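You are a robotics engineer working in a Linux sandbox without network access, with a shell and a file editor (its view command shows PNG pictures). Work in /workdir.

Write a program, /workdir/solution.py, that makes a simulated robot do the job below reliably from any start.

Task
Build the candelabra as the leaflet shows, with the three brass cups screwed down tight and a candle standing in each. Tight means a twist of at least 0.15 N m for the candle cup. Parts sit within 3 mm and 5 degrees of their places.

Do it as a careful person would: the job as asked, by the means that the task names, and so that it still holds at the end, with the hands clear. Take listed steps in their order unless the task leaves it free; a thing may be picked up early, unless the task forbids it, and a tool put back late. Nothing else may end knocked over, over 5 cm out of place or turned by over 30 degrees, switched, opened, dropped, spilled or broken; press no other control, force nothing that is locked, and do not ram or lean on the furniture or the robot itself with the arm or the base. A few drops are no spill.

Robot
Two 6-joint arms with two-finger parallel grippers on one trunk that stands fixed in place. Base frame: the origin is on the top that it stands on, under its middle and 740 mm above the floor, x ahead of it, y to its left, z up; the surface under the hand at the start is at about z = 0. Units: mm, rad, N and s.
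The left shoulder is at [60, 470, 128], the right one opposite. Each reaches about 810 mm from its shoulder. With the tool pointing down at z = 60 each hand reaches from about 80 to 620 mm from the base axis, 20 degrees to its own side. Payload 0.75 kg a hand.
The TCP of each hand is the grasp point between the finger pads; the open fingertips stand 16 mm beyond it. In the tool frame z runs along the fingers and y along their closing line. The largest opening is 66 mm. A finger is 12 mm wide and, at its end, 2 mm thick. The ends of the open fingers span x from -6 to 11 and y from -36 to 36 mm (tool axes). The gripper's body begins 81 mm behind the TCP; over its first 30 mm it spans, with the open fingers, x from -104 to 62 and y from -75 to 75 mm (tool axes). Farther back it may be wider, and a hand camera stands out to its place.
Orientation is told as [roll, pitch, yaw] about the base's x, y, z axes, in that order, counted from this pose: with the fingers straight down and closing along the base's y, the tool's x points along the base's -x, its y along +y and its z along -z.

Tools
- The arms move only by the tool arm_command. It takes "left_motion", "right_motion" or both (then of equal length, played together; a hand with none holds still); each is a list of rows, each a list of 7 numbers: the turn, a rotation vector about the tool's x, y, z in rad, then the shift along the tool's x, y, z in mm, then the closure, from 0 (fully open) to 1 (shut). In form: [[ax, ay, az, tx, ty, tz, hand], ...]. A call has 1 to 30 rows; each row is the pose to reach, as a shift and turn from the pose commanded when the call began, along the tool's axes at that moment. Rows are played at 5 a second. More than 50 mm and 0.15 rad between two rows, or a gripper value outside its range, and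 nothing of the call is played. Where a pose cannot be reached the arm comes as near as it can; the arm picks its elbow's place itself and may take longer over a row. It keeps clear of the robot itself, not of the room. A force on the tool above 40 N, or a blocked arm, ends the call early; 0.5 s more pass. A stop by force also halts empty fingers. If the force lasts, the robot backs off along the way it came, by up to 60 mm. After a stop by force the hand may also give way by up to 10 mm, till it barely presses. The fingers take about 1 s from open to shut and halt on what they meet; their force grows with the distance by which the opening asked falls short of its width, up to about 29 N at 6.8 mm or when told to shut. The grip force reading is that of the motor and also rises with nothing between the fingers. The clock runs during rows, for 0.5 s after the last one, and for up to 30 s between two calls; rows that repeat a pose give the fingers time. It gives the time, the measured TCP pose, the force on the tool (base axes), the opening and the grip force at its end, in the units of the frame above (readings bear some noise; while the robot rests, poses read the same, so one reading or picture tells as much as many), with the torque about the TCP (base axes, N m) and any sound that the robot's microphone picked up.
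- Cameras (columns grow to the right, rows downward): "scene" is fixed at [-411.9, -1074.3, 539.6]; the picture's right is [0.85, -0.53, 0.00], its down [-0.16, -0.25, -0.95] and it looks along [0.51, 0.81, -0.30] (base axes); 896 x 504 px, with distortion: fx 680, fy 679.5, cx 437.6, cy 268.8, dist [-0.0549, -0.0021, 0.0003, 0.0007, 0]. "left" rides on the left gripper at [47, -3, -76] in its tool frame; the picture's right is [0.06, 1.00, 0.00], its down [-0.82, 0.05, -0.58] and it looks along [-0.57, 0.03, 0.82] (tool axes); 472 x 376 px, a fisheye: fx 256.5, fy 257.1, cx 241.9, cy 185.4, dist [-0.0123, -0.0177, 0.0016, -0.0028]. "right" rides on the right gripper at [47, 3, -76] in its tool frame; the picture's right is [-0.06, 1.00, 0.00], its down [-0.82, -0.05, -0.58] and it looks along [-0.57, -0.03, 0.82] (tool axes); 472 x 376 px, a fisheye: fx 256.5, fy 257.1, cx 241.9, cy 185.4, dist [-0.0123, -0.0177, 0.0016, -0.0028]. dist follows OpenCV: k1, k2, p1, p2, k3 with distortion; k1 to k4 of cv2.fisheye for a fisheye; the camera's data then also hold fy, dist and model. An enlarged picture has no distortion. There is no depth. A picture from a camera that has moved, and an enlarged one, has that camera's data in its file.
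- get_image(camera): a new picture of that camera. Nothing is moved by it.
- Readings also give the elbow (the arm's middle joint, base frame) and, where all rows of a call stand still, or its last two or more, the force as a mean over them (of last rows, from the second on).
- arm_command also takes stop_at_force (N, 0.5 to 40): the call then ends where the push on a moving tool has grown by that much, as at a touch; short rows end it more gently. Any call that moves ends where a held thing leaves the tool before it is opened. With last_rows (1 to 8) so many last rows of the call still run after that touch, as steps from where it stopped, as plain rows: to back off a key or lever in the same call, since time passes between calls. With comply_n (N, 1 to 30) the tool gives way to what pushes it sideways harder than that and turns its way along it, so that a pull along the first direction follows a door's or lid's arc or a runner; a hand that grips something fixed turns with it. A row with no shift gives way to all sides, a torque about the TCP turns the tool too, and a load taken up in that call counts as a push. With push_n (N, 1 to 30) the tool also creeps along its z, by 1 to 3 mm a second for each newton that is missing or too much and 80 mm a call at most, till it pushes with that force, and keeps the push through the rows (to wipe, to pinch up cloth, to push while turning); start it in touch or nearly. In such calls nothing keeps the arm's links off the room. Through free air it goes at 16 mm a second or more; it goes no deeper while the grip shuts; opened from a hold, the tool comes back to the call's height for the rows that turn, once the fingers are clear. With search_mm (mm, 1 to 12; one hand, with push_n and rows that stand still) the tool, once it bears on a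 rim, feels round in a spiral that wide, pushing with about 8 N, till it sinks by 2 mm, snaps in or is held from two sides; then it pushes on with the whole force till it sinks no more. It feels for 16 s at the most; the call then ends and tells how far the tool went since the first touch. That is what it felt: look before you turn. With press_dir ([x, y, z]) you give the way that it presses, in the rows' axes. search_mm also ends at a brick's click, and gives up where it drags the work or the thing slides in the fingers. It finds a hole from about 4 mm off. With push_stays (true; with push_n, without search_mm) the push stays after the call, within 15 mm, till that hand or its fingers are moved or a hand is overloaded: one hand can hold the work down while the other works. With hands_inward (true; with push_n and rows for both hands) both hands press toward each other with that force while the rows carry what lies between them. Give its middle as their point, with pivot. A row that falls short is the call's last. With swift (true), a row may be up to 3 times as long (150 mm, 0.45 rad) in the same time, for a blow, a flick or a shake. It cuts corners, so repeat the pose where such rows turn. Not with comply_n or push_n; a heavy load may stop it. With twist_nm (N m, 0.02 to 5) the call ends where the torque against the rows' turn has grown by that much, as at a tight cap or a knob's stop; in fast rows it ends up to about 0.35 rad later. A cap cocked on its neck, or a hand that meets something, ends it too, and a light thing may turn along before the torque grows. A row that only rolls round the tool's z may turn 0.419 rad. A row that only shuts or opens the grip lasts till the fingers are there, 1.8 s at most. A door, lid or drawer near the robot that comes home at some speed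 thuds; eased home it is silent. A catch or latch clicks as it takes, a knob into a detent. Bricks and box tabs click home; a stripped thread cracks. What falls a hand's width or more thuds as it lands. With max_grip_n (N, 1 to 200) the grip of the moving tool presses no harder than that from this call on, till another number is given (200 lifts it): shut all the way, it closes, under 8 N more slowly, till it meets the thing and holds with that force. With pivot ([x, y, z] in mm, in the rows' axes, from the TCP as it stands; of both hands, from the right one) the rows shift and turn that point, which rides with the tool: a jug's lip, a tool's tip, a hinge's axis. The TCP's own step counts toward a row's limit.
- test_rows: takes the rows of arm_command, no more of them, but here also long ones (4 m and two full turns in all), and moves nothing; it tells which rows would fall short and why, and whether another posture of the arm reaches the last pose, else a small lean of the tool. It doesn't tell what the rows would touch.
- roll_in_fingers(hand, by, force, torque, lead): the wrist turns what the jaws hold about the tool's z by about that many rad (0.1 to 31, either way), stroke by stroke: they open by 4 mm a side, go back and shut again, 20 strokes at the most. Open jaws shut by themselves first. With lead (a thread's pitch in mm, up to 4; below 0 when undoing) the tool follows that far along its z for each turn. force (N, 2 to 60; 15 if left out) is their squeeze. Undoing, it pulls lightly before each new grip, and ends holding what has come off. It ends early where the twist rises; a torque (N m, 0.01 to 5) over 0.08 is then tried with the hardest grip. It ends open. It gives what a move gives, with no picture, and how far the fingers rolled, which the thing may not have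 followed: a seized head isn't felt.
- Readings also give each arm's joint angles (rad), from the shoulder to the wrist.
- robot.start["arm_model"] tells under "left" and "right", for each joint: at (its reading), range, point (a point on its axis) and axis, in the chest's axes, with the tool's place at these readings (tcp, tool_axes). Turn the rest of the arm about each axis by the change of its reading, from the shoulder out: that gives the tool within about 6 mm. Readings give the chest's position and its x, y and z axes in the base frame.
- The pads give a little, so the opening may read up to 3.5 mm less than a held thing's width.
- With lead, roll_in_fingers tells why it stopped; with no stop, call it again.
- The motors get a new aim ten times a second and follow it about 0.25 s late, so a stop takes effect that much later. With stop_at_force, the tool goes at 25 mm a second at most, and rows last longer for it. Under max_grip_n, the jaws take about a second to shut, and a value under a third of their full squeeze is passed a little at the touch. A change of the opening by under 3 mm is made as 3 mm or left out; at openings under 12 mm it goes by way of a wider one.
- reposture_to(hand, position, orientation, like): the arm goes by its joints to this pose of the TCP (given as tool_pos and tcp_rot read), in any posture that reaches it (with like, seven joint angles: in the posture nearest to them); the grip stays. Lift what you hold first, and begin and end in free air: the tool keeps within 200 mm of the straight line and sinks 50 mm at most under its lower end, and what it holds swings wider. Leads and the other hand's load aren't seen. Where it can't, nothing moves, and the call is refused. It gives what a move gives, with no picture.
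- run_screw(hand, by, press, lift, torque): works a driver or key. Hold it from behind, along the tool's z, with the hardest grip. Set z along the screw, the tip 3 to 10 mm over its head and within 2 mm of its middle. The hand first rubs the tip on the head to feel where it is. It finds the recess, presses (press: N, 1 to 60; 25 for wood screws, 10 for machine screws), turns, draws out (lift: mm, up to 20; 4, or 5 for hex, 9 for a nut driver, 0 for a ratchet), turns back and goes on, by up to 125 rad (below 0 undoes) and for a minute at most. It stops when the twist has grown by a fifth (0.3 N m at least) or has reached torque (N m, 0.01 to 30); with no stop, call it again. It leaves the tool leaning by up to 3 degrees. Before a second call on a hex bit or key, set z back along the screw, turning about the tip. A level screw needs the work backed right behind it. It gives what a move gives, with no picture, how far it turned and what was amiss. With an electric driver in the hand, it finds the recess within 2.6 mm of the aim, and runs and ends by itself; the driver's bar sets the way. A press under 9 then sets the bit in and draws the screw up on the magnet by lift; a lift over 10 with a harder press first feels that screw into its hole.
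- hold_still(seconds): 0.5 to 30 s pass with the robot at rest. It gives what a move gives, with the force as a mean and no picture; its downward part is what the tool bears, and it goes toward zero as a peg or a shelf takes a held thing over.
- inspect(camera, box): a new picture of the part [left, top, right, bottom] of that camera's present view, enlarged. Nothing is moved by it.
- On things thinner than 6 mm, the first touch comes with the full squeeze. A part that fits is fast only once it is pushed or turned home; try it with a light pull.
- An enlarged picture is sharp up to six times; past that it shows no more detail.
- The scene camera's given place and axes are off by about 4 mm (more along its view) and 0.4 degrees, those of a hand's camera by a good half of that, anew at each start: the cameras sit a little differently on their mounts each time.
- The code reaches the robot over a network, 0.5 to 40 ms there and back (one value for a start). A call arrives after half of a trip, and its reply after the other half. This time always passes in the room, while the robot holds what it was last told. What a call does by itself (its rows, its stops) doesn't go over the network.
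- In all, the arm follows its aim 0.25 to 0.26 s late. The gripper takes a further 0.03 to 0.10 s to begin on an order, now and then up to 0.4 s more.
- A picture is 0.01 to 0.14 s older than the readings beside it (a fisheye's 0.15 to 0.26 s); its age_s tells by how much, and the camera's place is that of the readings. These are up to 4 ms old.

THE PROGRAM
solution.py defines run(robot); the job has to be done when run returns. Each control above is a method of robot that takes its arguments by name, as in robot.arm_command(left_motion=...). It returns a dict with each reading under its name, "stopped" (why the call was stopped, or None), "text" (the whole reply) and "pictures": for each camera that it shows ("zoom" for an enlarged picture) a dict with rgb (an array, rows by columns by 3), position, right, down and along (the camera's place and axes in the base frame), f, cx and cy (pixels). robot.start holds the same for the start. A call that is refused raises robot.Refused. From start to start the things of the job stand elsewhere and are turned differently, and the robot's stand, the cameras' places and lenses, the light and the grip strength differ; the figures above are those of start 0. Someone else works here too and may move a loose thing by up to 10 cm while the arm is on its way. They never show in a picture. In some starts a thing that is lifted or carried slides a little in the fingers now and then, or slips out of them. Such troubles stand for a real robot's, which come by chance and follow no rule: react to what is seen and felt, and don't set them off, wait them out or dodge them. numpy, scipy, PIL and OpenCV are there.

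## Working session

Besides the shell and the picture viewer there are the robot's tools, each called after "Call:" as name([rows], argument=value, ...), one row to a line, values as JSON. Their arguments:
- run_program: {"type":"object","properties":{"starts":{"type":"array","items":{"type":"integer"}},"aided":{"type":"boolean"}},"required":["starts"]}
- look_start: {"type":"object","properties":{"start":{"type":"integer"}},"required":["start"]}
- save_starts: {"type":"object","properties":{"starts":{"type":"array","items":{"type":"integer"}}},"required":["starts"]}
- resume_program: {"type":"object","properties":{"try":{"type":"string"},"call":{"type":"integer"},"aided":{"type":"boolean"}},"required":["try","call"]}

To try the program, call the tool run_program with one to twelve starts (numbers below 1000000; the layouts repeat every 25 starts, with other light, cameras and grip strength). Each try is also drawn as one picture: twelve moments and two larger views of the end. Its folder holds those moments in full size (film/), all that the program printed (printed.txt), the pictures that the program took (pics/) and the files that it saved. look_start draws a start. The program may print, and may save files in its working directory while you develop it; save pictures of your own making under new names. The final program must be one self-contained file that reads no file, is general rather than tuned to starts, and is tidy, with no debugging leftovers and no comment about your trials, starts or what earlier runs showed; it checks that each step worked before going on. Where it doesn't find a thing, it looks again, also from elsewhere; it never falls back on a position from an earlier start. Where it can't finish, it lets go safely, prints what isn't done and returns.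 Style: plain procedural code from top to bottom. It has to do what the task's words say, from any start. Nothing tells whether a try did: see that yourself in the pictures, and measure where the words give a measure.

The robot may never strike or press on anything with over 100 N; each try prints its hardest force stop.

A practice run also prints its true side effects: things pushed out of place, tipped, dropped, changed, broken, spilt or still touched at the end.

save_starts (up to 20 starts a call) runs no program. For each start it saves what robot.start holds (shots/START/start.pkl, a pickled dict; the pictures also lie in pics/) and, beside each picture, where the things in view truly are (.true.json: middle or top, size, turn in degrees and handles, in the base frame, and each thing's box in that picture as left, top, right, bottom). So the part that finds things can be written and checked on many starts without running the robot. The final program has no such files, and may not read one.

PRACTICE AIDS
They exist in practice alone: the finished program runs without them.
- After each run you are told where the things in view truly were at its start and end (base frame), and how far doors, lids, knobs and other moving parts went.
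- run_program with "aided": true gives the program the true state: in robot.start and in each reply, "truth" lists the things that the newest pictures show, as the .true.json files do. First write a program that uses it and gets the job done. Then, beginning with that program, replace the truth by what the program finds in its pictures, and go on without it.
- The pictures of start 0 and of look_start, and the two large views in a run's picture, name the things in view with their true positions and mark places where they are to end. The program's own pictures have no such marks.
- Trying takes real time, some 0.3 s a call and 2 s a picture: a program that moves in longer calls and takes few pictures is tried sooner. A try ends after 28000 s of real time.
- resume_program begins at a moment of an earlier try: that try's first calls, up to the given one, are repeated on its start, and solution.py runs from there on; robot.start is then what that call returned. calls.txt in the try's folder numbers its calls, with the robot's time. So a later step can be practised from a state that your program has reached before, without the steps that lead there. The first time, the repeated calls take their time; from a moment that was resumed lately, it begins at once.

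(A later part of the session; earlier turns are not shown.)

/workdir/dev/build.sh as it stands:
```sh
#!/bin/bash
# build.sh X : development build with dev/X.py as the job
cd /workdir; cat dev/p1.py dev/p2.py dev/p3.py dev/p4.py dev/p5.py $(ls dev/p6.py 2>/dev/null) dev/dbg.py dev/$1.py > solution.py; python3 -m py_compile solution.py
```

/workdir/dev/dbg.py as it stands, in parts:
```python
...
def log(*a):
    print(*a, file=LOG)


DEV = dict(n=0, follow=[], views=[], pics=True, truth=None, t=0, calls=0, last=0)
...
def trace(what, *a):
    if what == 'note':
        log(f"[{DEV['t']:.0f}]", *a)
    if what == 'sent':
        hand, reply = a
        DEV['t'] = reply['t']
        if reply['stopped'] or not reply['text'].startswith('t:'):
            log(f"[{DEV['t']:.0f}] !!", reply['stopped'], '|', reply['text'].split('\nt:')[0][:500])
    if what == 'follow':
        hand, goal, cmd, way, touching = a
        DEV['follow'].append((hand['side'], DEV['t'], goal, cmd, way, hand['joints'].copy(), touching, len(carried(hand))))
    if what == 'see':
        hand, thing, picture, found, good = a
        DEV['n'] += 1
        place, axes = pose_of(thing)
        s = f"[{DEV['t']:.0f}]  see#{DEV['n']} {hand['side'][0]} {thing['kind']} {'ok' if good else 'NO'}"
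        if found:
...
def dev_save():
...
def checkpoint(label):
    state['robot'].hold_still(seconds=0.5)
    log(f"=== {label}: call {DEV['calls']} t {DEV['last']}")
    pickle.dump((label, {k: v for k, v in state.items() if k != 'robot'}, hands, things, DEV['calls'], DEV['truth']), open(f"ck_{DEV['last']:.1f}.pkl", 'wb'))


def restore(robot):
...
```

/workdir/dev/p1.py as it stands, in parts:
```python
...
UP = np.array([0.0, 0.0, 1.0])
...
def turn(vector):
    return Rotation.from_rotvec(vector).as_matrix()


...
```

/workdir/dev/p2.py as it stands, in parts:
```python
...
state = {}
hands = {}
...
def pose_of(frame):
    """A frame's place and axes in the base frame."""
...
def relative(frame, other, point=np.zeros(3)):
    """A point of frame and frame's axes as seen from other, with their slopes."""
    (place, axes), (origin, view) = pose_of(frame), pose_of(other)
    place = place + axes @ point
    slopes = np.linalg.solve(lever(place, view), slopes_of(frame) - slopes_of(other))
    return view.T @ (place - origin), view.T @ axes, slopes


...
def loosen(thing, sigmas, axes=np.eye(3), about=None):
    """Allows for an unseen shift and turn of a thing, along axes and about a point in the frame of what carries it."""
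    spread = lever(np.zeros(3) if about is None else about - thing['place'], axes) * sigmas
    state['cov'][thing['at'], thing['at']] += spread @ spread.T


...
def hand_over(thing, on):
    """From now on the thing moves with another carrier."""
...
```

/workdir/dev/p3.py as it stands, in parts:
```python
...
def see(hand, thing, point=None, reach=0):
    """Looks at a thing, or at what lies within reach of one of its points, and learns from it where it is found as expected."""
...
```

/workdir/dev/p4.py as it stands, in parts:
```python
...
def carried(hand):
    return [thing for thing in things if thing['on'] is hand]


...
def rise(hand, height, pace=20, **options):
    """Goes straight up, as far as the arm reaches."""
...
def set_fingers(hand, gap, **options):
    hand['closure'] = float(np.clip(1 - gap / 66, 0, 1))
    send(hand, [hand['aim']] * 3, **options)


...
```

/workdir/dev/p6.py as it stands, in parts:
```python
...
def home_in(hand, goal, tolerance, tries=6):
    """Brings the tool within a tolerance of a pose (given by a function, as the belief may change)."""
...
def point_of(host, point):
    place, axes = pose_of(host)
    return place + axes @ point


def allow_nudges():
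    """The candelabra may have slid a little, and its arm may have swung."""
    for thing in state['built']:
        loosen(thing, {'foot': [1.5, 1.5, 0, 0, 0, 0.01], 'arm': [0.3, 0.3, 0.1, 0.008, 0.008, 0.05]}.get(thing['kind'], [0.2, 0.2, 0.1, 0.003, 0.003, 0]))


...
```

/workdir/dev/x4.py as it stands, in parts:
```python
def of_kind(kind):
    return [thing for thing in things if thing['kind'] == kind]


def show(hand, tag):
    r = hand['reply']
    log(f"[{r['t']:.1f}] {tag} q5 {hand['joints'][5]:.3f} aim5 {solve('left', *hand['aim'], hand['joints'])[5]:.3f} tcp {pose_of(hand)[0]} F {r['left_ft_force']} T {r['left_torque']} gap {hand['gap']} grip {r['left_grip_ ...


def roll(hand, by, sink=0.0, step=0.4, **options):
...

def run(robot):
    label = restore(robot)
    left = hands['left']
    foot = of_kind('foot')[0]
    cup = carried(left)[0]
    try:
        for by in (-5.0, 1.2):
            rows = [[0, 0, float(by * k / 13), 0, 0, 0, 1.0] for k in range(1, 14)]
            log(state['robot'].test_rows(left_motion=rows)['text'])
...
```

```bash
cd /workdir; cut -c1-200 runs/020_start10/log.txt | head -110
```

```text
restored /workdir/runs/019_start10/ck_407.8.pkl s_roll
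every row is in reach
left hand would fall short: row 13 (row 13: joint 6 at its end (1 is at the shoulder); short by 1.0 mm and 0.052 rad; no clear posture reaches the last pose from here; it does with the tool turned by 
[405.8] start q5 1.912 aim5 1.914 tcp [256.1  36.7 191.5] F [-1.1, 3.1, 5.7] T [0.21, 0.1, -0.05] gap 28.9 grip 20.8 None
[408.9] back q5 0.821 aim5 0.814 tcp [257.5  38.2 189.3] F [-4.1, 9.6, 1.1] T [-0.11, 0.03, -0.05] gap 28.9 grip 21.5 None
[410.1] back q5 -0.254 aim5 -0.286 tcp [249.4  34.2 188.5] F [-3.9, 4.7, 1.8] T [-0.09, -0.08, -0.23] gap 27.7 grip 20.4 None
[412] !! stopped in row 3 (left hand): the held thing left the tool; the commanded pose is now the measured one | t: 411.8
left_tool_pos: [237.4, 28.1, 190.4]
left_tcp_rot: [-0.021, 0.052, 0.215]
left_ft_force: [-4.7, 8.8, -4.2]
left_torque: [-0.22, -0.15, 0.02]
left_finger_gap: 0.0
left_grip_force: 13.1
left_joint angles: [1.166, 0.41, 0.0, 1.126, 0.056, 1.595, 1.382]
left_elbow: [129.1, 309.8, 379.0]
right_tool_pos: [262.6, -395.0, 337.2]
right_tcp_rot: [0.101, -0.22, 0.236]
right_ft_force: [0.4, 0.5, -0.5]
right_torque: [0.0, 0.0, 0.01]
right_finger_gap: 37.6
right_grip_force: 0.1
right_joint angles: [0.
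[411.8] back q5 -1.383 aim5 -1.383 tcp [242.4  29.5 188.3] F [-4.7, 8.8, -4.2] T [-0.22, -0.15, 0.02] gap 0.0 grip 13.1 stopped in row 3 (left hand): the held thing left the tool; the commanded pose i
[413.0] back q5 -2.475 aim5 -2.483 tcp [240.3  27.3 188.6] F [-1.5, -1.0, 0.6] T [-0.1, -0.05, 0.02] gap 0.0 grip 13.6 None
[413]  see#1 l foot NO q0.08 s0 sh0.7 mv[-0.8  0.3 -0.2][ 0.  -0.1 -0.1] d129 err[-8.7  8.6  0. ] true[265.0, 29.0, 83.0] tilt0 yaw-60.0
[413]  see#2 l cup NO q0.01 s0 sh0.7 mv[-0.   0.1 -0. ][-0. -0. -0.] d96 err[-24.4  -0.8   0.4] true[265.0, 29.0, 179.0] tilt0 yaw113.0
[415.2] fwd q5 -1.493 aim5 -1.483 tcp [242.9  28.7 189.1] F [1.9, -4.9, 3.2] T [0.19, 0.15, 0.01] gap 0.0 grip 13.5 None
[416.4] fwd q5 -0.486 aim5 -0.483 tcp [238.7  27.3 189.2] F [-3.4, 5.1, -2.2] T [-0.26, -0.07, 0.07] gap 0.0 grip 13.7 None
[417.5] fwd q5 0.503 aim5 0.517 tcp [242.6  29.7 188.2] F [-1.4, 0.8, 0.6] T [-0.15, -0.08, 0.05] gap 0.0 grip 13.6 None
[418.6] fwd q5 1.512 aim5 1.517 tcp [240.5  28.2 189.6] F [0.7, -4.4, 3.1] T [0.15, 0.08, -0.04] gap 0.0 grip 13.4 None
[419.8] fwd q5 2.507 aim5 2.517 tcp [239.2  27.5 189. ] F [-1.5, -1.6, 3.1] T [-0.1, -0.03, 0.06] gap 0.0 grip 13.3 None
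[421.5] open q5 2.510 aim5 2.517 tcp [238.8  27.8 188.5] F [-1.3, -2.6, 1.4] T [-0.15, 0.02, 0.08] gap 40.3 grip 0.5 None
[424.7] back q5 -2.476 aim5 -2.483 tcp [245.5  29.7 191.1] F [-1.0, 3.4, 0.2] T [-0.17, -0.14, 0.04] gap 39.9 grip 0.0 None
[425]  see#3 l foot NO q0.10 s0 sh1.0 mv[-1.3  0.2 -0. ][ 0. -0. -0.] d255 err[-26.7  -6.4   0. ] true[283.0, 44.0, 83.0] tilt0 yaw-38.0
[425]  see#4 l cup NO q0.03 s4 sh0.8 mv[ 2.1  4.2 -1.3][ 0.6 -0.6 -0.4] d95 err[-44.  -16.1   0.8] true[283.0, 44.0, 179.0] tilt0 yaw132.0
cup [-17.3  -9.6 161.7] in hand [ 3.3  5.8 29.3]
[428.0] shut q5 -2.480 aim5 -2.483 tcp [245.5  29.8 190.6] F [-1.5, 3.7, -0.9] T [-0.19, -0.16, 0.0] gap 0.0 grip 16.2 None
[429.1] fwd q5 -1.486 aim5 -1.483 tcp [245.4  30.1 189.9] F [1.6, -3.9, 3.4] T [0.21, 0.0, 0.0] gap 0.0 grip 16.5 None
[430.2] fwd q5 -0.488 aim5 -0.483 tcp [245.3  30.9 189.8] F [0.2, 1.6, -0.4] T [0.13, 0.07, -0.01] gap 0.0 grip 16.7 None
[431.4] fwd q5 0.510 aim5 0.517 tcp [245.2  30.7 189.7] F [-1.0, 2.3, 0.9] T [0.24, 0.19, -0.05] gap 0.0 grip 16.0 None
[432.5] fwd q5 1.511 aim5 1.517 tcp [245.5  30.2 189.1] F [-1.3, 3.3, 0.0] T [-0.03, -0.05, -0.02] gap 0.0 grip 15.9 None
[433.7] fwd q5 2.515 aim5 2.517 tcp [245.5  30.7 189. ] F [-1.2, 2.0, 0.3] T [0.09, 0.03, 0.0] gap 0.0 grip 16.4 None
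[435.2] open q5 2.520 aim5 2.517 tcp [244.2  30.  189. ] F [-1.9, 5.2, -0.1] T [-0.06, -0.12, -0.01] gap 39.9 grip 0.0 None
[438.3] back q5 -2.475 aim5 -2.483 tcp [244.7  29.7 188.9] F [-0.9, -1.5, 2.5] T [0.11, 0.02, 0.01] gap 39.9 grip 0.0 None
[438]  see#5 l foot NO q0.09 s0 sh1.0 mv[-2.2  0.1 -0.2][ 0. -0. -0.] d253 err[-26.7  -6.4   0. ] true[283.0, 44.0, 83.0] tilt0 yaw-38.0
[438]  see#6 l cup NO q0.05 s5 sh0.8 mv[-3.7  7.6 -0.1][1.1 0.2 0.1] d93 err[-37.5 -20.3  -0.7] true[283.0, 44.0, 179.0] tilt0 yaw88.0
cup [-10.7 -14.3 160.3] in hand [ 6.2 -2.1 28.3]
[441.0] shut q5 -2.477 aim5 -2.483 tcp [244.6  29.7 188.6] F [-0.6, 2.8, -0.3] T [0.06, -0.04, 0.0] gap 0.0 grip 16.7 None
[442.1] fwd q5 -1.487 aim5 -1.483 tcp [244.9  29.9 188.5] F [-1.1, -0.4, -0.4] T [-0.04, -0.15, 0.05] gap 0.0 grip 16.9 None
[443.3] fwd q5 -0.486 aim5 -0.483 tcp [244.9  30.2 188.5] F [0.5, -0.7, 2.2] T [0.2, 0.11, -0.04] gap 0.0 grip 16.4 None
[444.4] fwd q5 0.512 aim5 0.517 tcp [245.   30.  188.1] F [1.5, -4.8, 2.6] T [0.2, 0.09, -0.02] gap 0.0 grip 16.9 None
[445.5] fwd q5 1.514 aim5 1.517 tcp [244.7  30.4 186. ] F [-0.4, -0.8, 0.6] T [0.07, 0.04, 0.01] gap 0.0 grip 16.9 None
[446.7] fwd q5 2.514 aim5 2.517 tcp [244.9  30.2 185.9] F [-1.4, 1.9, 0.7] T [-0.05, -0.03, -0.04] gap 0.0 grip 16.5 None
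[448.4] open q5 2.517 aim5 2.517 tcp [243.4  29.4 185.7] F [-2.4, 4.5, -2.1] T [-0.19, -0.15, 0.02] gap 39.9 grip 0.1 None
[451.6] back q5 -2.464 aim5 -2.483 tcp [244.7  30.2 186.5] F [-1.5, 2.8, -0.6] T [0.27, -0.03, -0.13] gap 40.3 grip 0.3 None
[452]  see#7 l foot NO q0.09 s0 sh1.0 mv[-2.4  0.5  0.1][ 0. -0. -0.] d251 err[-26.7  -6.4   0. ] true[283.0, 44.0, 83.0] tilt0 yaw-38.0
[452]  see#8 l cup NO q0.07 s7 sh0.8 mv[-4.  11.3 -1.9][0.4 0.2 0.2] d96 err[-32.1 -14.8  -3.3] true[283.0, 44.0, 179.0] tilt0 yaw33.0
cup [ -4.8  -8.9 157.6] in hand [-0.2 -7.  29. ]
[454.5] shut q5 -2.478 aim5 -2.483 tcp [245.6  30.3 186.6] F [-1.0, 3.3, -1.0] T [-0.08, 0.04, -0.01] gap 0.0 grip 15.6 None
[455.7] fwd q5 -1.484 aim5 -1.483 tcp [245.3  30.  186.6] F [1.5, -4.7, 3.3] T [0.11, 0.03, -0.02] gap 0.0 grip 16.0 None
[456.8] fwd q5 -0.485 aim5 -0.483 tcp [245.   30.3 185.9] F [-2.8, 7.5, -2.7] T [-0.26, -0.13, 0.02] gap 0.0 grip 14.9 None
[457.9] fwd q5 0.513 aim5 0.517 tcp [245.5  30.1 185.9] F [1.8, -4.1, 3.5] T [0.19, 0.19, -0.01] gap 0.0 grip 15.3 None
[459.1] fwd q5 1.512 aim5 1.517 tcp [245.5  30.4 185.8] F [-0.5, 2.5, -0.2] T [-0.04, 0.0, 0.0] gap 0.0 grip 15.5 None
[460.2] fwd q5 2.515 aim5 2.517 tcp [245.4  30.7 185.8] F [-2.5, 7.4, -3.6] T [-0.23, -0.11, 0.04] gap 0.0 grip 15.7 None
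[461.9] open q5 2.517 aim5 2.517 tcp [243.4  29.8 185.6] F [-2.7, 5.4, -2.2] T [-0.19, -0.09, 0.01] gap 39.9 grip 0.0 None
[465.1] back q5 -2.465 aim5 -2.483 tcp [244.5  29.7 184.5] F [-0.6, 1.6, -0.9] T [0.11, 0.07, -0.15] gap 40.3 grip 0.3 None
[465]  see#9 l foot NO q0.08 s2 sh1.0 mv[-5.4  1.8  1. ][ 0.  -0.1 -0. ] d250 err[-26.7  -6.4   0. ] true[283.0, 44.0, 83.0] tilt0 yaw-38.0
[465]  see#10 l cup NO q0.10 s10 sh1.0 mv[ 5.5 15.4 -4.4][ 0.5 -1.4 -0.9] d96 err[-35.   -8.7  -4.2] true[283.0, 44.0, 179.0] tilt0 yaw-28.0
cup [ -7.4  -2.3 156.8] in hand [-6.4 -2.8 27.9]
[468.1] shut q5 -2.473 aim5 -2.483 tcp [244.3  29.6 184.6] F [-0.6, 0.9, -0.8] T [-0.24, -0.18, 0.02] gap 0.0 grip 14.8 None
[469.3] fwd q5 -1.487 aim5 -1.483 tcp [244.4  30.1 184.6] F [-2.1, 5.8, -2.4] T [-0.25, -0.08, 0.01] gap 0.0 grip 15.2 None
[470.4] fwd q5 -0.489 aim5 -0.483 tcp [244.2  30.4 184.9] F [-2.4, 6.9, -3.3] T [-0.09, -0.03, 0.02] gap 0.0 grip 15.1 None
[471.6] fwd q5 0.514 aim5 0.517 tcp [244.7  30.  184.7] F [-0.5, -0.5, 1.6] T [0.06, 0.1, 0.0] gap 0.0 grip 15.4 None
[472.7] fwd q5 1.516 aim5 1.517 tcp [245.1  29.9 184.5] F [1.8, -4.4, 2.8] T [0.09, 0.04, 0.0] gap 0.0 grip 15.4 None
[474.0] fwd q5 2.518 aim5 2.517 tcp [245.1  29.6 183.7] F [-0.7, 0.1, -0.5] T [-0.03, -0.06, 0.01] gap 0.0 grip 15.4 None
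[475.8] open q5 2.522 aim5 2.517 tcp [242.8  29.1 184.1] F [-3.7, 4.9, -0.9] T [-0.2, -0.17, 0.06] gap 39.9 grip 0.0 None
[478.9] back q5 -2.474 aim5 -2.483 tcp [244.4  29.6 184.3] F [-0.4, -1.4, 1.7] T [0.17, 0.12, -0.07] gap 40.3 grip 0.0 None
[479]  see#11 l foot NO q0.08 s2 sh1.0 mv[-4.2  5.3  3.4][ 0. -0. -0.] d250 err[-26.7  -6.4   0. ] true[283.0, 44.0, 83.0] tilt0 yaw-38.0
[479]  see#12 l cup NO q0.06 s5 sh1.0 mv[-0.4 12.5 -0.8][1.2 1.  0.7] d98 err[-42.3  -9.5  -5.2] true[283.0, 44.0, 179.0] tilt0 yaw-92.0
cup [-15.2  -2.6 155.8] in hand [-4.2  4.7 28.1]
[481.6] shut q5 -2.477 aim5 -2.483 tcp [244.3  29.5 184.3] F [-1.9, 4.8, -1.6] T [-0.2, -0.16, -0.04] gap 0.0 grip 16.6 None
[482.7] fwd q5 -1.485 aim5 -1.483 tcp [244.2  29.8 184.3] F [-1.6, 3.8, -1.1] T [-0.05, -0.04, -0.03] gap 0.0 grip 16.6 None
[483.9] fwd q5 -0.490 aim5 -0.483 tcp [244.5  29.6 184.2] F [0.0, -1.4, 1.9] T [0.11, 0.14, -0.03] gap 0.0 grip 16.6 None
[485.0] fwd q5 0.512 aim5 0.517 tcp [244.4  29.6 184.2] F [-1.9, 5.0, -2.9] T [-0.24, -0.07, 0.01] gap 0.0 grip 16.0 None
[486.1] fwd q5 1.516 aim5 1.517 tcp [244.9  29.7 182.6] F [-1.2, -0.4, 0.6] T [-0.01, 0.09, 0.03] gap 0.0 grip 15.9 None
[487.3] fwd q5 2.516 aim5 2.517 tcp [244.8  29.5 182.5] F [-0.2, -0.3, 0.7] T [0.09, -0.04, -0.01] gap 0.0 grip 16.1 None
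[488.8] open q5 2.517 aim5 2.517 tcp [242.2  28.5 182.6] F [-0.6, -0.2, 0.4] T [-0.12, -0.18, 0.05] gap 39.9 grip 0.0 None
[491.9] back q5 -2.461 aim5 -2.483 tcp [244.3  29.5 182.5] F [-0.4, -1.7, -0.1] T [0.35, -0.03, -0.16] gap 40.3 grip 0.9 None
[492]  see#13 l foot NO q0.11 s4 sh1.0 mv[-7.1  7.   4.7][-0.  -0.1 -0. ] d249 err[-26.7  -6.4   0. ] true[283.0, 44.0, 83.0] tilt0 yaw-38.0
[492]  see#14 l cup NO q0.07 s10 sh1.0 mv[-1.  19.9 -4.9][0.3 0.7 0.4] d90 err[-44.  -16.8  -6. ] true[283.0, 44.0, 178.0] tilt0 yaw-160.0
cup [-17.5 -10.2 154. ] in hand [ 3.6  4.4 28.2]
[494.8] shut q5 -2.483 aim5 -2.483 tcp [244.8  29.9 182.6] F [-3.6, 5.3, -3.8] T [-0.28, -0.02, -0.04] gap 0.0 grip 15.6 None
[495.9] fwd q5 -1.485 aim5 -1.483 tcp [244.4  29.7 182.6] F [-1.7, 3.5, -3.0] T [-0.22, -0.06, -0.02] gap 0.0 grip 15.8 None
[497.1] fwd q5 -0.487 aim5 -0.483 tcp [244.3  29.7 182.6] F [-2.8, 6.7, -2.9] T [-0.26, -0.1, -0.01] gap 0.0 grip 15.5 None
[498.2] fwd q5 0.512 aim5 0.517 tcp [244.6  29.5 182.6] F [1.2, -3.3, 2.2] T [0.14, 0.12, 0.02] gap 0.0 grip 15.4 None
[499.4] fwd q5 1.518 aim5 1.517 tcp [244.8  29.9 182.1] F [0.2, 2.7, -0.2] T [-0.05, 0.03, 0.01] gap 0.0 grip 15.6 None
[500.5] fwd q5 2.520 aim5 2.517 tcp [244.9  29.7 182.1] F [-3.6, 6.5, -2.1] T [-0.23, -0.1, 0.02] gap 0.0 grip 15.9 None
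[502.2] open q5 2.520 aim5 2.517 tcp [241.6  28.  182.1] F [-3.7, 4.7, -2.0] T [-0.25, -0.2, 0.06] gap 39.5 grip 0.1 None
[505.4] back q5 -2.461 aim5 -2.483 tcp [243.7  29.6 182. ] F [-1.2, 2.9, -1.9] T [0.23, 0.08, -0.12] gap 40.3 grip 0.7 None
[505]  see#15 l foot NO q0.14 s7 sh1.0 mv[-6.8 11.3  8. ][-0.1 -0.  -0. ] d250 err[-26.7  -6.4   0. ] true[283.0, 44.0, 83.0] tilt0 yaw-38.0
[505]  see#16 l cup NO q0.12 s12 sh0.8 mv[ -5.7 -14.8 -17.7][-2.5  3.9  2.9] d82 err[-37.1 -20.8  -6.4] true[283.0, 44.0, 178.0] tilt0 yaw122.0
cup [-10.4 -15.  153.6] in hand [ 6.4 -4.1 28.3]
[508.2] shut q5 -2.482 aim5 -2.483 tcp [244.4  29.6 182.1] F [-1.3, 3.8, -1.1] T [-0.09, 0.0, -0.03] gap 0.0 grip 15.7 None
[509.3] fwd q5 -1.485 aim5 -1.483 tcp [244.3  29.7 180.2] F [3.4, -7.8, 4.4] T [0.25, 0.04, -0.04] gap 0.0 grip 15.8 None
[510.4] fwd q5 -0.487 aim5 -0.483 tcp [244.1  30.  180. ] F [-2.8, 4.8, -3.4] T [-0.27, -0.12, 0.02] gap 0.0 grip 15.7 None
[511.6] fwd q5 0.516 aim5 0.517 tcp [244.5  29.9 181. ] F [-1.5, 1.4, -0.1] T [0.22, 0.05, -0.03] gap 0.0 grip 15.7 None
[512.7] fwd q5 1.516 aim5 1.517 tcp [244.7  29.4 181. ] F [1.3, -3.6, 2.1] T [0.2, 0.11, -0.03] gap 0.0 grip 15.3 None
[513.9] fwd q5 2.516 aim5 2.517 tcp [244.8  29.7 181. ] F [-1.6, 3.3, -1.8] T [-0.15, -0.07, 0.01] gap 0.0 grip 15.8 None
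[515.6] open q5 2.519 aim5 2.517 tcp [241.2  27.8 180.5] F [0.9, -4.7, 0.9] T [-0.08, 0.0, 0.03] gap 39.9 grip 0.2 None
[518.8] back q5 -2.460 aim5 -2.483 tcp [244.9  28.5 180.8] F [1.2, -7.0, 2.8] T [0.27, -0.02, -0.14] gap 40.3 grip 0.5 None
```

```bash
cd /workdir; python3 - <<'E'
s=open('dev/x4.py').read()
i=s.index('def run(robot)')
s=s[:i]+'''def tr():
    state['robot'].get_image(camera='left')
    log('     ', [(t['name'][:12], t['centre'], t['yaw'], t['tilt']) for t in DEV['truth'] if t['name'] in ('candle cup', 'candelabra foot', 'brass arm') and t['centre'][2] > 60])


def run(robot):
    label = restore(robot)
    left = hands['left']
    foot = of_kind('foot')[0]
    cup = carried(left)[0]
    try:
        show(left, 'start')
        tr()
        for k in range(3):
            roll(left, 0.3, 0.06, 0.1)
            show(left, 'fwd')
            tr()
        for stroke in range(6):
            hand_over(cup, foot)
            set_fingers(left, 42)
            show(left, 'open')
            tr()
            roll(left, -2.5 - left['joints'][5])
            show(left, 'back')
            loosen(cup, [0.5, 0.5, 1.5, 0.02, 0.02, 0])
            allow_nudges()
            see(left, foot)
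            see(left, cup)
            log('cup', relative(cup, foot)[0], 'in hand', relative(cup, left)[0])
            home_in(left, lambda: (point_of(cup, UP * 30), turn(np.cross(pose_of(left)[1][:, 2], -UP)) @ pose_of(left)[1]), 0.8)
            set_fingers(left, 0)
            hand_over(cup, left)
            show(left, 'shut')
            for k in range(5):
                ok = roll(left, 1.0, 0.2, 0.1, twist_nm=0.08)
                show(left, 'fwd')
                tr()
                if not ok:
                    break
            if not ok:
                break
        checkpoint('snug')
        for k in range(14):
            roll(left, 0.025, 0, 0.025)
            show(left, 'tight')
            tr()
        set_fingers(left, 44)
        rise(left, 50)
        see(left, foot)
    finally:
        dev_save()
'''
open('dev/x4.py','w').write(s)
s=open('dev/dbg.py').read()
s=s.replace("reply['text'].split('\\nt:')[0][:500]","reply['text'].split('t: ')[0][:400]")
open('dev/dbg.py','w').write(s)
E
bash dev/build.sh x4
```

```text
(no output)
```

Call:
resume_program(try="019_start10", call=343, aided=true)

```text
start 10: the program ran to its end; ended at 517 s after 113 calls; force stops 0; side effects: none; picture: runs/021_start10/film.png
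truly, at the start (base frame, mm): candelabra foot middle [300.0, 95.0, 83.0], turned -95.0 degrees; china stem middle [245.0, -250.0, 50.0], turned 180.0 degrees; brass collar middle [252.0, -307.0, 19.0], turned 171.0 degrees; brass arm middle [320.0, -310.0, 42.0], turned -90.0 degrees; drip pan middle [248.0, 435.0, 19.0], turned 180.0 degrees; dinner candle middle [415.0, -285.0, 78.0], turned 180.0 degrees; drip pan middle [275.0, 343.0, 19.0], turned -178.0 degrees; dinner candle middle [415.0, -345.0, 78.0], turned 180.0 degrees; drip pan middle [248.0, 265.0, 19.0], turned 180.0 degrees; dinner candle middle [415.0, -405.0, 78.0], turned 180.0 degrees; candle cup middle [332.0, 435.0, 30.0], turned 180.0 degrees; candle cup middle [332.0, 350.0, 30.0], turned 180.0 degrees; candle cup middle [332.0, 265.0, 30.0], turned 180.0 degrees; leaflet middle [647.0, 382.0, 133.0], turned -90.0 degrees
truly, at the end (base frame, mm): candelabra foot middle [253.0, 36.0, 83.0], turned -99.0 degrees; china stem middle [254.0, 36.0, 71.0], turned -125.0 degrees; brass collar middle [254.0, 36.0, 116.0], turned -102.0 degrees; brass arm middle [254.0, 36.0, 125.0], turned 23.0 degrees; drip pan middle [336.0, 70.0, 143.0], turned 42.0 degrees; dinner candle middle [415.0, -285.0, 78.0], turned 180.0 degrees; drip pan middle [171.0, 0.0, 143.0], turned 68.0 degrees; dinner candle middle [415.0, -345.0, 78.0], turned 180.0 degrees; drip pan middle [254.0, 36.0, 159.0], turned -138.0 degrees; dinner candle middle [415.0, -405.0, 78.0], turned 180.0 degrees; candle cup middle [332.0, 435.0, 30.0], turned 180.0 degrees; candle cup middle [332.0, 350.0, 30.0], turned 180.0 degrees; candle cup middle [253.0, 36.0, 176.0], turned 43.0 degrees
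```

```bash
cd /workdir; cut -c1-170 runs/021_start10/log.txt | sed 's/candelabra f/foot/; s/candle cup/cup/; s/brass arm/arm/; s/\.0,/,/g; s/\.0\]/]/g' | head -n -15
```

```text
restored /workdir/runs/019_start10/ck_407.8.pkl s_roll
[405.8] start q5 1.912 aim5 1.914 tcp [256.1  36.7 191.5] F [-1.1, 3.1, 5.7] T [0.21, 0.1, -0.05] gap 28.9 grip 20.8 None
      [('foot', [254, 36, 83], -97, 0), ('arm', [254, 35, 125], 26, 0), ('cup', [253, 35, 182], 66, 1)]
[409] fwd q5 2.208 aim5 2.214 tcp [258.1  37.2 188.9] F [-2, 5, 2.6] T [-0.23, -0.05, 0.02] gap 28.9 grip 21.6 None
      [('foot', [254, 35, 83], -97, 0), ('arm', [254, 35, 125], 26, 0), ('cup', [254, 35, 180], 50, 0)]
[410.3] fwd q5 2.509 aim5 2.514 tcp [258.   37.2 188.9] F [-2.6, 6.2, -0.3] T [-0.09, 0.16, 0.01] gap 28.9 grip 21.0 None
      [('foot', [254, 36, 83], -97, 0), ('arm', [254, 35, 125], 26, 0), ('cup', [254, 35, 180], 33, 0)]
[411.5] fwd q5 2.807 aim5 2.814 tcp [257.7  36.9 188.8] F [-3.4, 7.3, -1.5] T [-0.01, 0.28, 0.05] gap 28.9 grip 20.7 None
      [('foot', [254, 36, 83], -97, 0), ('arm', [254, 35, 125], 26, 0), ('cup', [254, 35, 180], 16, 0)]
[412.8] open q5 2.812 aim5 2.814 tcp [257.5  36.9 188.8] F [-1.2, 2.2, 1.7] T [0.25, 0.01, 0.02] gap 41.8 grip 0.1 None
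      [('foot', [254, 36, 83], -97, 0), ('arm', [254, 35, 125], 26, 0), ('cup', [254, 36, 180], 16, 0)]
[416.2] back q5 -2.493 aim5 -2.498 tcp [257.9  36.2 185.8] F [0.9, -2.2, 1.1] T [0.19, 0.16, -0.02] gap 41.8 grip 0.1 None
[416]  see#1 l foot ok q0.80 s0 sh1.0 mv[-0.1  0.1 -0.3][0. 0. 0.] d247 err[2.3 1.6 0. ] true[254, 36, 83] tilt0 yaw-97.0
[416]  see#2 l cup ok q0.56 s1 sh1.0 mv[ 1.3 -0.2  0.1][ 0.6 -0.1 -0.1] d94 err[ 3.8  1.4 -0.5] true[254, 36, 180] tilt0 yaw16.0
cup [  0.6   0.2 161.2] in hand [-0.8  1.5 24.2]
[416]    home [-1.2  0.9  5.8] [ 0.6 -1.2 -0. ]
[418]    home [-1.1  0.1  1.1] [-0.3  0.  -0. ]
[420]    home [-0.  -0.2  0.9] [ 0.1  0.1 -0. ]
[421.4] shut q5 -2.488 aim5 -2.486 tcp [256.7  37.8 191.9] F [4.9, -9.4, 3.3] T [0.31, 0.36, -0.01] gap 28.9 grip 21.5 None
[424.4] fwd q5 -1.496 aim5 -1.486 tcp [256.7  37.8 191.8] F [3.3, -3.6, 0.9] T [-0.02, 0.07, 0.02] gap 28.9 grip 21.4 None
      [('foot', [254, 35, 83], -97, 0), ('arm', [254, 35, 125], 26, 0), ('cup', [254, 35, 179], -41, 0)]
[426.9] fwd q5 -0.497 aim5 -0.486 tcp [256.6  37.9 191.6] F [-0.5, 3.5, -0.2] T [-0.13, 0.08, 0.05] gap 28.9 grip 20.9 None
      [('foot', [254, 35, 83], -97, 0), ('arm', [254, 35, 125], 26, 0), ('cup', [254, 35, 179], -98, 0)]
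[429.5] fwd q5 0.504 aim5 0.514 tcp [256.6  38.1 191.6] F [0.3, 2.5, -1] T [0.06, 0.08, 0.04] gap 28.9 grip 21.4 None
      [('foot', [254, 35, 83], -97, 0), ('arm', [254, 35, 125], 26, 0), ('cup', [254, 35, 179], -156, 0)]
[432.1] fwd q5 1.503 aim5 1.514 tcp [256.7  38.  191.5] F [-1.3, 3.6, 1] T [-0.29, -0.06, 0.06] gap 28.9 grip 21.3 None
      [('foot', [254, 35, 83], -97, 0), ('arm', [254, 35, 125], 26, 0), ('cup', [254, 35, 179], 147, 0)]
[434.6] fwd q5 2.505 aim5 2.514 tcp [256.7  38.  191.4] F [2.7, -3.5, -0.2] T [0.12, 0.14, 0.03] gap 28.9 grip 21.4 None
      [('foot', [254, 35, 83], -97, 0), ('arm', [254, 35, 125], 26, 0), ('cup', [254, 35, 179], 90, 0)]
[436] open q5 2.509 aim5 2.514 tcp [256.4  36.7 190.8] F [5.4, -10.3, 3.8] T [0.21, 0.17, 0.01] gap 41.8 grip 0.0 None
      [('foot', [254, 35, 83], -97, 0), ('arm', [254, 35, 125], 26, 0), ('cup', [254, 35, 179], 90, 0)]
[439.2] back q5 -2.490 aim5 -2.495 tcp [255.2  37.1 191.6] F [1.6, -2.8, 1.5] T [0.2, 0.13, -0.01] gap 41.8 grip 0.2 None
[439]  see#3 l foot ok q0.82 s0 sh1.0 mv[-0.3  0.2 -0.4][ 0. -0. -0.] d253 err[2.1 2.6 0. ] true[254, 35, 83] tilt0 yaw-97.0
[439]  see#4 l cup ok q0.58 s0 sh1.0 mv[ 0.8 -0.4 -0.3][ 0.2 -0.5 -0.3] d99 err[ 3.1  2.6 -0.3] true[254, 35, 179] tilt0 yaw90.0
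cup [  0.   -0.2 160.6] in hand [-0.3 -1.3 30.8]
[439]    home [ 1.3 -0.3 -0.8] [ 0.  -0.1 -0. ]
[441]    home [ 0.7  0.9 -0.3] [-0.1 -0.2  0. ]
[442]    home [ 0.4  0.2 -0.5] [ 0.2 -0.2  0. ]
[443.6] shut q5 -2.492 aim5 -2.493 tcp [256.7  37.5 190.9] F [2.3, -5.7, 0.9] T [0.18, 0.11, -0.04] gap 28.1 grip 20.9 None
[446.5] fwd q5 -1.500 aim5 -1.493 tcp [256.4  37.8 191. ] F [-0.7, 0.5, -0.7] T [-0.26, -0.01, 0.04] gap 28.1 grip 21.2 None
      [('foot', [254, 35, 83], -97, 0), ('arm', [254, 35, 125], 26, 0), ('cup', [254, 35, 178], 34, 0)]
[449.1] fwd q5 -0.502 aim5 -0.493 tcp [256.4  38.2 190.9] F [-0.6, 1.1, 0.3] T [-0.29, 0.08, 0.03] gap 28.1 grip 20.5 None
      [('foot', [254, 35, 83], -97, 0), ('arm', [254, 35, 125], 25, 0), ('cup', [254, 35, 178], -23, 0)]
[451.8] fwd q5 0.502 aim5 0.507 tcp [256.8  38.4 190.6] F [1.3, -2.7, -0.7] T [0.03, 0.12, 0.02] gap 28.1 grip 21.4 None
      [('foot', [254, 35, 83], -97, 0), ('arm', [254, 35, 125], 25, 0), ('cup', [254, 35, 178], -81, 0)]
[454.3] fwd q5 1.499 aim5 1.507 tcp [257.3  38.3 190.7] F [-2.6, 6, -1.6] T [-0.39, -0.05, 0.07] gap 28.1 grip 20.8 None
      [('foot', [254, 35, 83], -97, 0), ('arm', [254, 35, 125], 25, 0), ('cup', [254, 35, 178], -138, 0)]
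[456.9] fwd q5 2.502 aim5 2.507 tcp [257.2  37.9 190.6] F [0, 1.6, 0.7] T [-0.21, 0.04, 0.04] gap 28.1 grip 21.2 None
      [('foot', [254, 36, 83], -97, 0), ('arm', [254, 35, 125], 25, 0), ('cup', [254, 36, 178], 165, 0)]
[458.3] open q5 2.503 aim5 2.507 tcp [257.4  38.  190.6] F [3.5, -7.4, 2.7] T [0.15, 0.18, 0] gap 42.2 grip 0.0 None
      [('foot', [254, 36, 83], -97, 0), ('arm', [254, 35, 125], 25, 0), ('cup', [254, 36, 178], 165, 0)]
[461.4] back q5 -2.491 aim5 -2.495 tcp [256.9  38.4 190.7] F [-1.3, 2.4, -2.2] T [-0.15, -0.17, 0.03] gap 42.2 grip 0.0 None
[461]  see#5 l foot ok q0.82 s0 sh1.0 mv[-0.1  0.2 -0.3][ 0. -0. -0.] d252 err[2.2 1.6 0. ] true[254, 36, 83] tilt0 yaw-97.0
[461]  see#6 l cup ok q0.62 s1 sh1.0 mv[ 1.3 -0.3  0. ][-0.4 -0.3 -0.2] d98 err[3.4 1.3 0.3] true[254, 36, 178] tilt0 yaw165.0
cup [  0.   -0.4 160. ] in hand [ 1.5 -0.  30.6]
[461]    home [-0.2 -1.4 -0.6] [ 0.3 -0.4 -0. ]
[463]    home [-0.6  0.7 -0.6] [-0.1 -0.4 -0. ]
[464]    home [-0.6 -0.8 -0. ] [ 0.3 -0.4 -0. ]
[465]    home [0.  0.6 0.8] [-0.  -0.3  0. ]
[466]    home [ 0.  -0.4  0.3] [ 0.1 -0.   0. ]
[466.9] shut q5 -2.494 aim5 -2.494 tcp [256.8  38.1 189.9] F [-4.2, 6.7, -3.8] T [-0.23, -0.19, -0.02] gap 28.9 grip 21.5 None
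[469.9] fwd q5 -1.500 aim5 -1.494 tcp [255.8  38.3 189.7] F [-1.6, 0.9, -0.3] T [-0.17, -0.09, 0.06] gap 28.9 grip 21.1 None
      [('foot', [253, 36, 83], -97, 0), ('arm', [254, 36, 125], 25, 0), ('cup', [253, 36, 177], 109, 0)]
[472.5] fwd q5 -0.501 aim5 -0.494 tcp [255.9  38.5 189.6] F [-5.1, 10.1, -3.7] T [-0.35, -0.11, 0.07] gap 28.9 grip 20.9 None
      [('foot', [253, 36, 83], -97, 0), ('arm', [254, 36, 125], 25, 0), ('cup', [253, 36, 177], 52, 0)]
[475] fwd q5 0.497 aim5 0.506 tcp [256.1  38.6 189.5] F [-4.2, 8.4, -3.1] T [-0.23, -0.11, 0.06] gap 28.9 grip 21.3 None
      [('foot', [253, 36, 83], -97, 0), ('arm', [254, 36, 125], 25, 0), ('cup', [253, 36, 177], -6, 0)]
[477.6] fwd q5 1.501 aim5 1.506 tcp [256.3  38.5 189.3] F [2.1, -2.4, 0.6] T [0.22, 0.13, 0.05] gap 28.9 grip 21.1 None
      [('foot', [253, 36, 83], -97, 0), ('arm', [254, 36, 125], 25, 0), ('cup', [253, 36, 177], -63, 0)]
[480.2] fwd q5 2.496 aim5 2.506 tcp [256.7  38.3 189.1] F [-4, 9.4, -4.2] T [-0.17, -0.14, 0.08] gap 28.9 grip 20.5 None
      [('foot', [253, 36, 83], -97, 0), ('arm', [254, 36, 125], 25, 0), ('cup', [253, 36, 177], -120, 0)]
[481.5] open q5 2.501 aim5 2.506 tcp [256.9  38.  189.6] F [-0.2, -1.2, 0.4] T [0.18, 0.16, -0.04] gap 41.8 grip 0.1 None
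      [('foot', [253, 36, 83], -97, 0), ('arm', [254, 36, 125], 25, 0), ('cup', [253, 36, 177], -120, 0)]
[484.8] back q5 -2.489 aim5 -2.495 tcp [256.9  37.7 190.3] F [-0.8, 4.2, -3.6] T [-0.22, 0, -0.01] gap 41.8 grip 0.1 None
[485]  see#7 l foot ok q0.79 s0 sh1.0 mv[ 0.7  0.1 -0.1][0. 0. 0.] d252 err[3.3 1.9 0.1] true[253, 36, 83] tilt0 yaw-97.0
[485]  see#8 l cup ok q0.59 s0 sh1.0 mv[ 1.2 -0.4  0.2][ 0.3 -0.4 -0.3] d99 err[3.8 1.6 0.3] true[253, 36, 177] tilt0 yaw-120.0
cup [ -0.1  -0.4 158.8] in hand [ 0.8  0.5 31.3]
[485]    home [-0.8 -0.8 -1.3] [0. 0. 0.]
[486]    home [-0.6 -0.7  4.1] [ 0.3 -0.  -0. ]
[488]    home [-0.6 -0.5 -2. ] [ 0.2 -0.1 -0. ]
[489]    home [-0.1  0.1  1.2] [0.1 0.  0. ]
[490]    home [-0.2 -0.1  0.6] [-0.1 -0.  -0. ]
[491.1] shut q5 -2.495 aim5 -2.497 tcp [256.2  37.9 189.7] F [4.5, -9.6, -0.1] T [0.06, 0.11, -0.01] gap 28.1 grip 21.0 None
[494.8] fwd q5 -1.505 aim5 -1.497 tcp [255.8  38.2 189.5] F [5.6, -11.4, 0.6] T [0.22, 0.11, 0.03] gap 28.1 grip 20.9 None
      [('foot', [253, 36, 83], -97, 0), ('arm', [254, 36, 125], 25, 0), ('cup', [253, 36, 176], -176, 0)]
[497.4] fwd q5 -0.505 aim5 -0.497 tcp [255.4  39.  189.4] F [-1.7, 3, -4.2] T [-0.28, -0.05, 0.06] gap 28.1 grip 21.2 None
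      [('foot', [253, 36, 83], -99, 0), ('arm', [253, 36, 125], 24, 0), ('cup', [253, 36, 176], 127, 0)]
[500] fwd q5 0.489 aim5 0.503 tcp [255.9  39.2 189.2] F [2.7, -5.2, -0.1] T [0.08, 0, 0.12] gap 28.1 grip 21.3 None
      [('foot', [253, 36, 83], -99, 0), ('arm', [253, 36, 125], 24, 0), ('cup', [253, 36, 176], 70, 0)]
[502] !! stopped in row 5 (left hand): the torque grew by the amount asked; the commanded pose is now the measured one | 
[501.7] fwd q5 0.893 aim5 0.893 tcp [255.9  39.3 189.1] F [-3.3, 8.3, 0.1] T [-0.3, -0.17, -0.24] gap 28.1 grip 20.8 stopped in row 5 (left hand): the torque grew by the 
      [('foot', [253, 36, 83], -99, 0), ('arm', [253, 36, 125], 23, 0), ('cup', [253, 36, 176], 50, 0)]
=== snug: call 425 t 502.7
[503.5] tight q5 0.888 aim5 0.918 tcp [255.9  39.2 189.1] F [2.6, -7.5, 7.1] T [0.3, 0.36, -0.02] gap 28.1 grip 20.5 None
      [('foot', [253, 36, 83], -99, 0), ('arm', [253, 36, 125], 24, 0), ('cup', [253, 36, 176], 50, 0)]
[504.2] tight q5 0.888 aim5 0.943 tcp [255.9  39.2 189.1] F [1.3, -5.1, 4.7] T [0.28, 0.32, 0.22] gap 28.1 grip 21.1 None
      [('foot', [253, 36, 83], -99, 0), ('arm', [253, 36, 125], 24, 0), ('cup', [253, 36, 176], 50, 0)]
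[505] tight q5 0.909 aim5 0.968 tcp [255.9  39.2 189.1] F [1.4, -2.8, 2.2] T [0.13, 0.15, 0.29] gap 28.1 grip 21.1 None
      [('foot', [253, 36, 83], -99, 0), ('arm', [253, 36, 125], 24, 0), ('cup', [253, 36, 176], 49, 0)]
[505.8] tight q5 0.925 aim5 0.993 tcp [255.9  39.3 189.1] F [0.5, -1.9, 1.7] T [0.07, 0.11, 0.29] gap 28.1 grip 20.6 None
      [('foot', [253, 36, 83], -99, 0), ('arm', [253, 36, 125], 23, 0), ('cup', [253, 36, 176], 48, 0)]
[506.5] tight q5 0.951 aim5 1.018 tcp [255.9  39.3 189.2] F [-0.1, -0.7, 2.5] T [0.03, 0.1, 0.33] gap 28.1 grip 21.0 None
      [('foot', [253, 36, 83], -99, 0), ('arm', [253, 36, 125], 23, 0), ('cup', [253, 36, 176], 48, 0)]
[507.3] tight q5 0.977 aim5 1.043 tcp [256.   39.3 189.1] F [-0.6, -1, 1.5] T [0.01, 0.1, 0.32] gap 28.1 grip 20.9 None
      [('foot', [253, 36, 83], -99, 0), ('arm', [253, 36, 125], 23, 0), ('cup', [253, 36, 176], 47, 0)]
[508.1] tight q5 0.999 aim5 1.068 tcp [256.   39.3 189. ] F [0.2, -1.4, 1.4] T [-0.03, 0.08, 0.35] gap 28.1 grip 20.5 None
      [('foot', [253, 36, 83], -99, 0), ('arm', [253, 36, 125], 23, 0), ('cup', [253, 36, 176], 46, 0)]
[508.9] tight q5 1.020 aim5 1.093 tcp [256.   39.4 189.1] F [0.6, -1.4, 1.2] T [-0.07, 0.03, 0.39] gap 28.1 grip 20.8 None
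      [('foot', [253, 36, 83], -99, 0), ('arm', [253, 36, 125], 23, 0), ('cup', [253, 36, 176], 45, 0)]
[509.6] tight q5 1.047 aim5 1.118 tcp [256.1  39.4 189.1] F [-1.2, -0.9, 0.9] T [-0.14, 0.07, 0.4] gap 28.1 grip 21.1 None
      [('foot', [253, 36, 83], -99, 0), ('arm', [253, 36, 125], 23, 0), ('cup', [253, 36, 176], 44, 0)]
[510.4] tight q5 1.068 aim5 1.143 tcp [256.3  39.5 189.1] F [0.2, -0.5, 1.2] T [-0.12, 0.03, 0.39] gap 28.1 grip 20.7 None
      [('foot', [253, 36, 83], -99, 0), ('arm', [253, 36, 125], 23, 0), ('cup', [253, 36, 176], 44, 0)]
[511.2] tight q5 1.109 aim5 1.168 tcp [256.5  39.7 189. ] F [-1.9, 1.9, -0.5] T [-0.14, -0.18, 0.34] gap 28.5 grip 20.8 None
      [('foot', [253, 36, 83], -99, 0), ('arm', [253, 36, 125], 23, 0), ('cup', [253, 36, 176], 44, 0)]
[511.9] tight q5 1.128 aim5 1.193 tcp [256.7  39.8 188.9] F [0.4, -0.5, 2.3] T [-0.17, 0, 0.33] gap 28.5 grip 21.1 None
      [('foot', [253, 36, 83], -99, 0), ('arm', [254, 36, 125], 23, 0), ('cup', [253, 36, 176], 44, 0)]
[512.7] tight q5 1.158 aim5 1.218 tcp [257.   40.1 189. ] F [-4.2, 6.3, 0.9] T [-0.18, 0.04, 0.33] gap 28.5 grip 20.5 None
      [('foot', [253, 36, 83], -99, 0), ('arm', [254, 36, 125], 23, 0), ('cup', [253, 36, 176], 43, 0)]
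[513.6] tight q5 1.189 aim5 1.243 tcp [257.5  40.5 189.1] F [2.5, -2.5, 1.6] T [0.07, 0.12, 0.27] gap 28.5 grip 20.8 None
      [('foot', [253, 36, 83], -99, 0), ('arm', [254, 36, 125], 23, 0), ('cup', [253, 36, 176], 43, 0)]
[517]  see#9 l foot ok q0.77 s0 sh1.0 mv[ 0.3  0.1 -0.5][-0.  0.  0.] d310 err[2.9 2.1 0.1] true[253, 36, 83] tilt0 yaw-99.0
```

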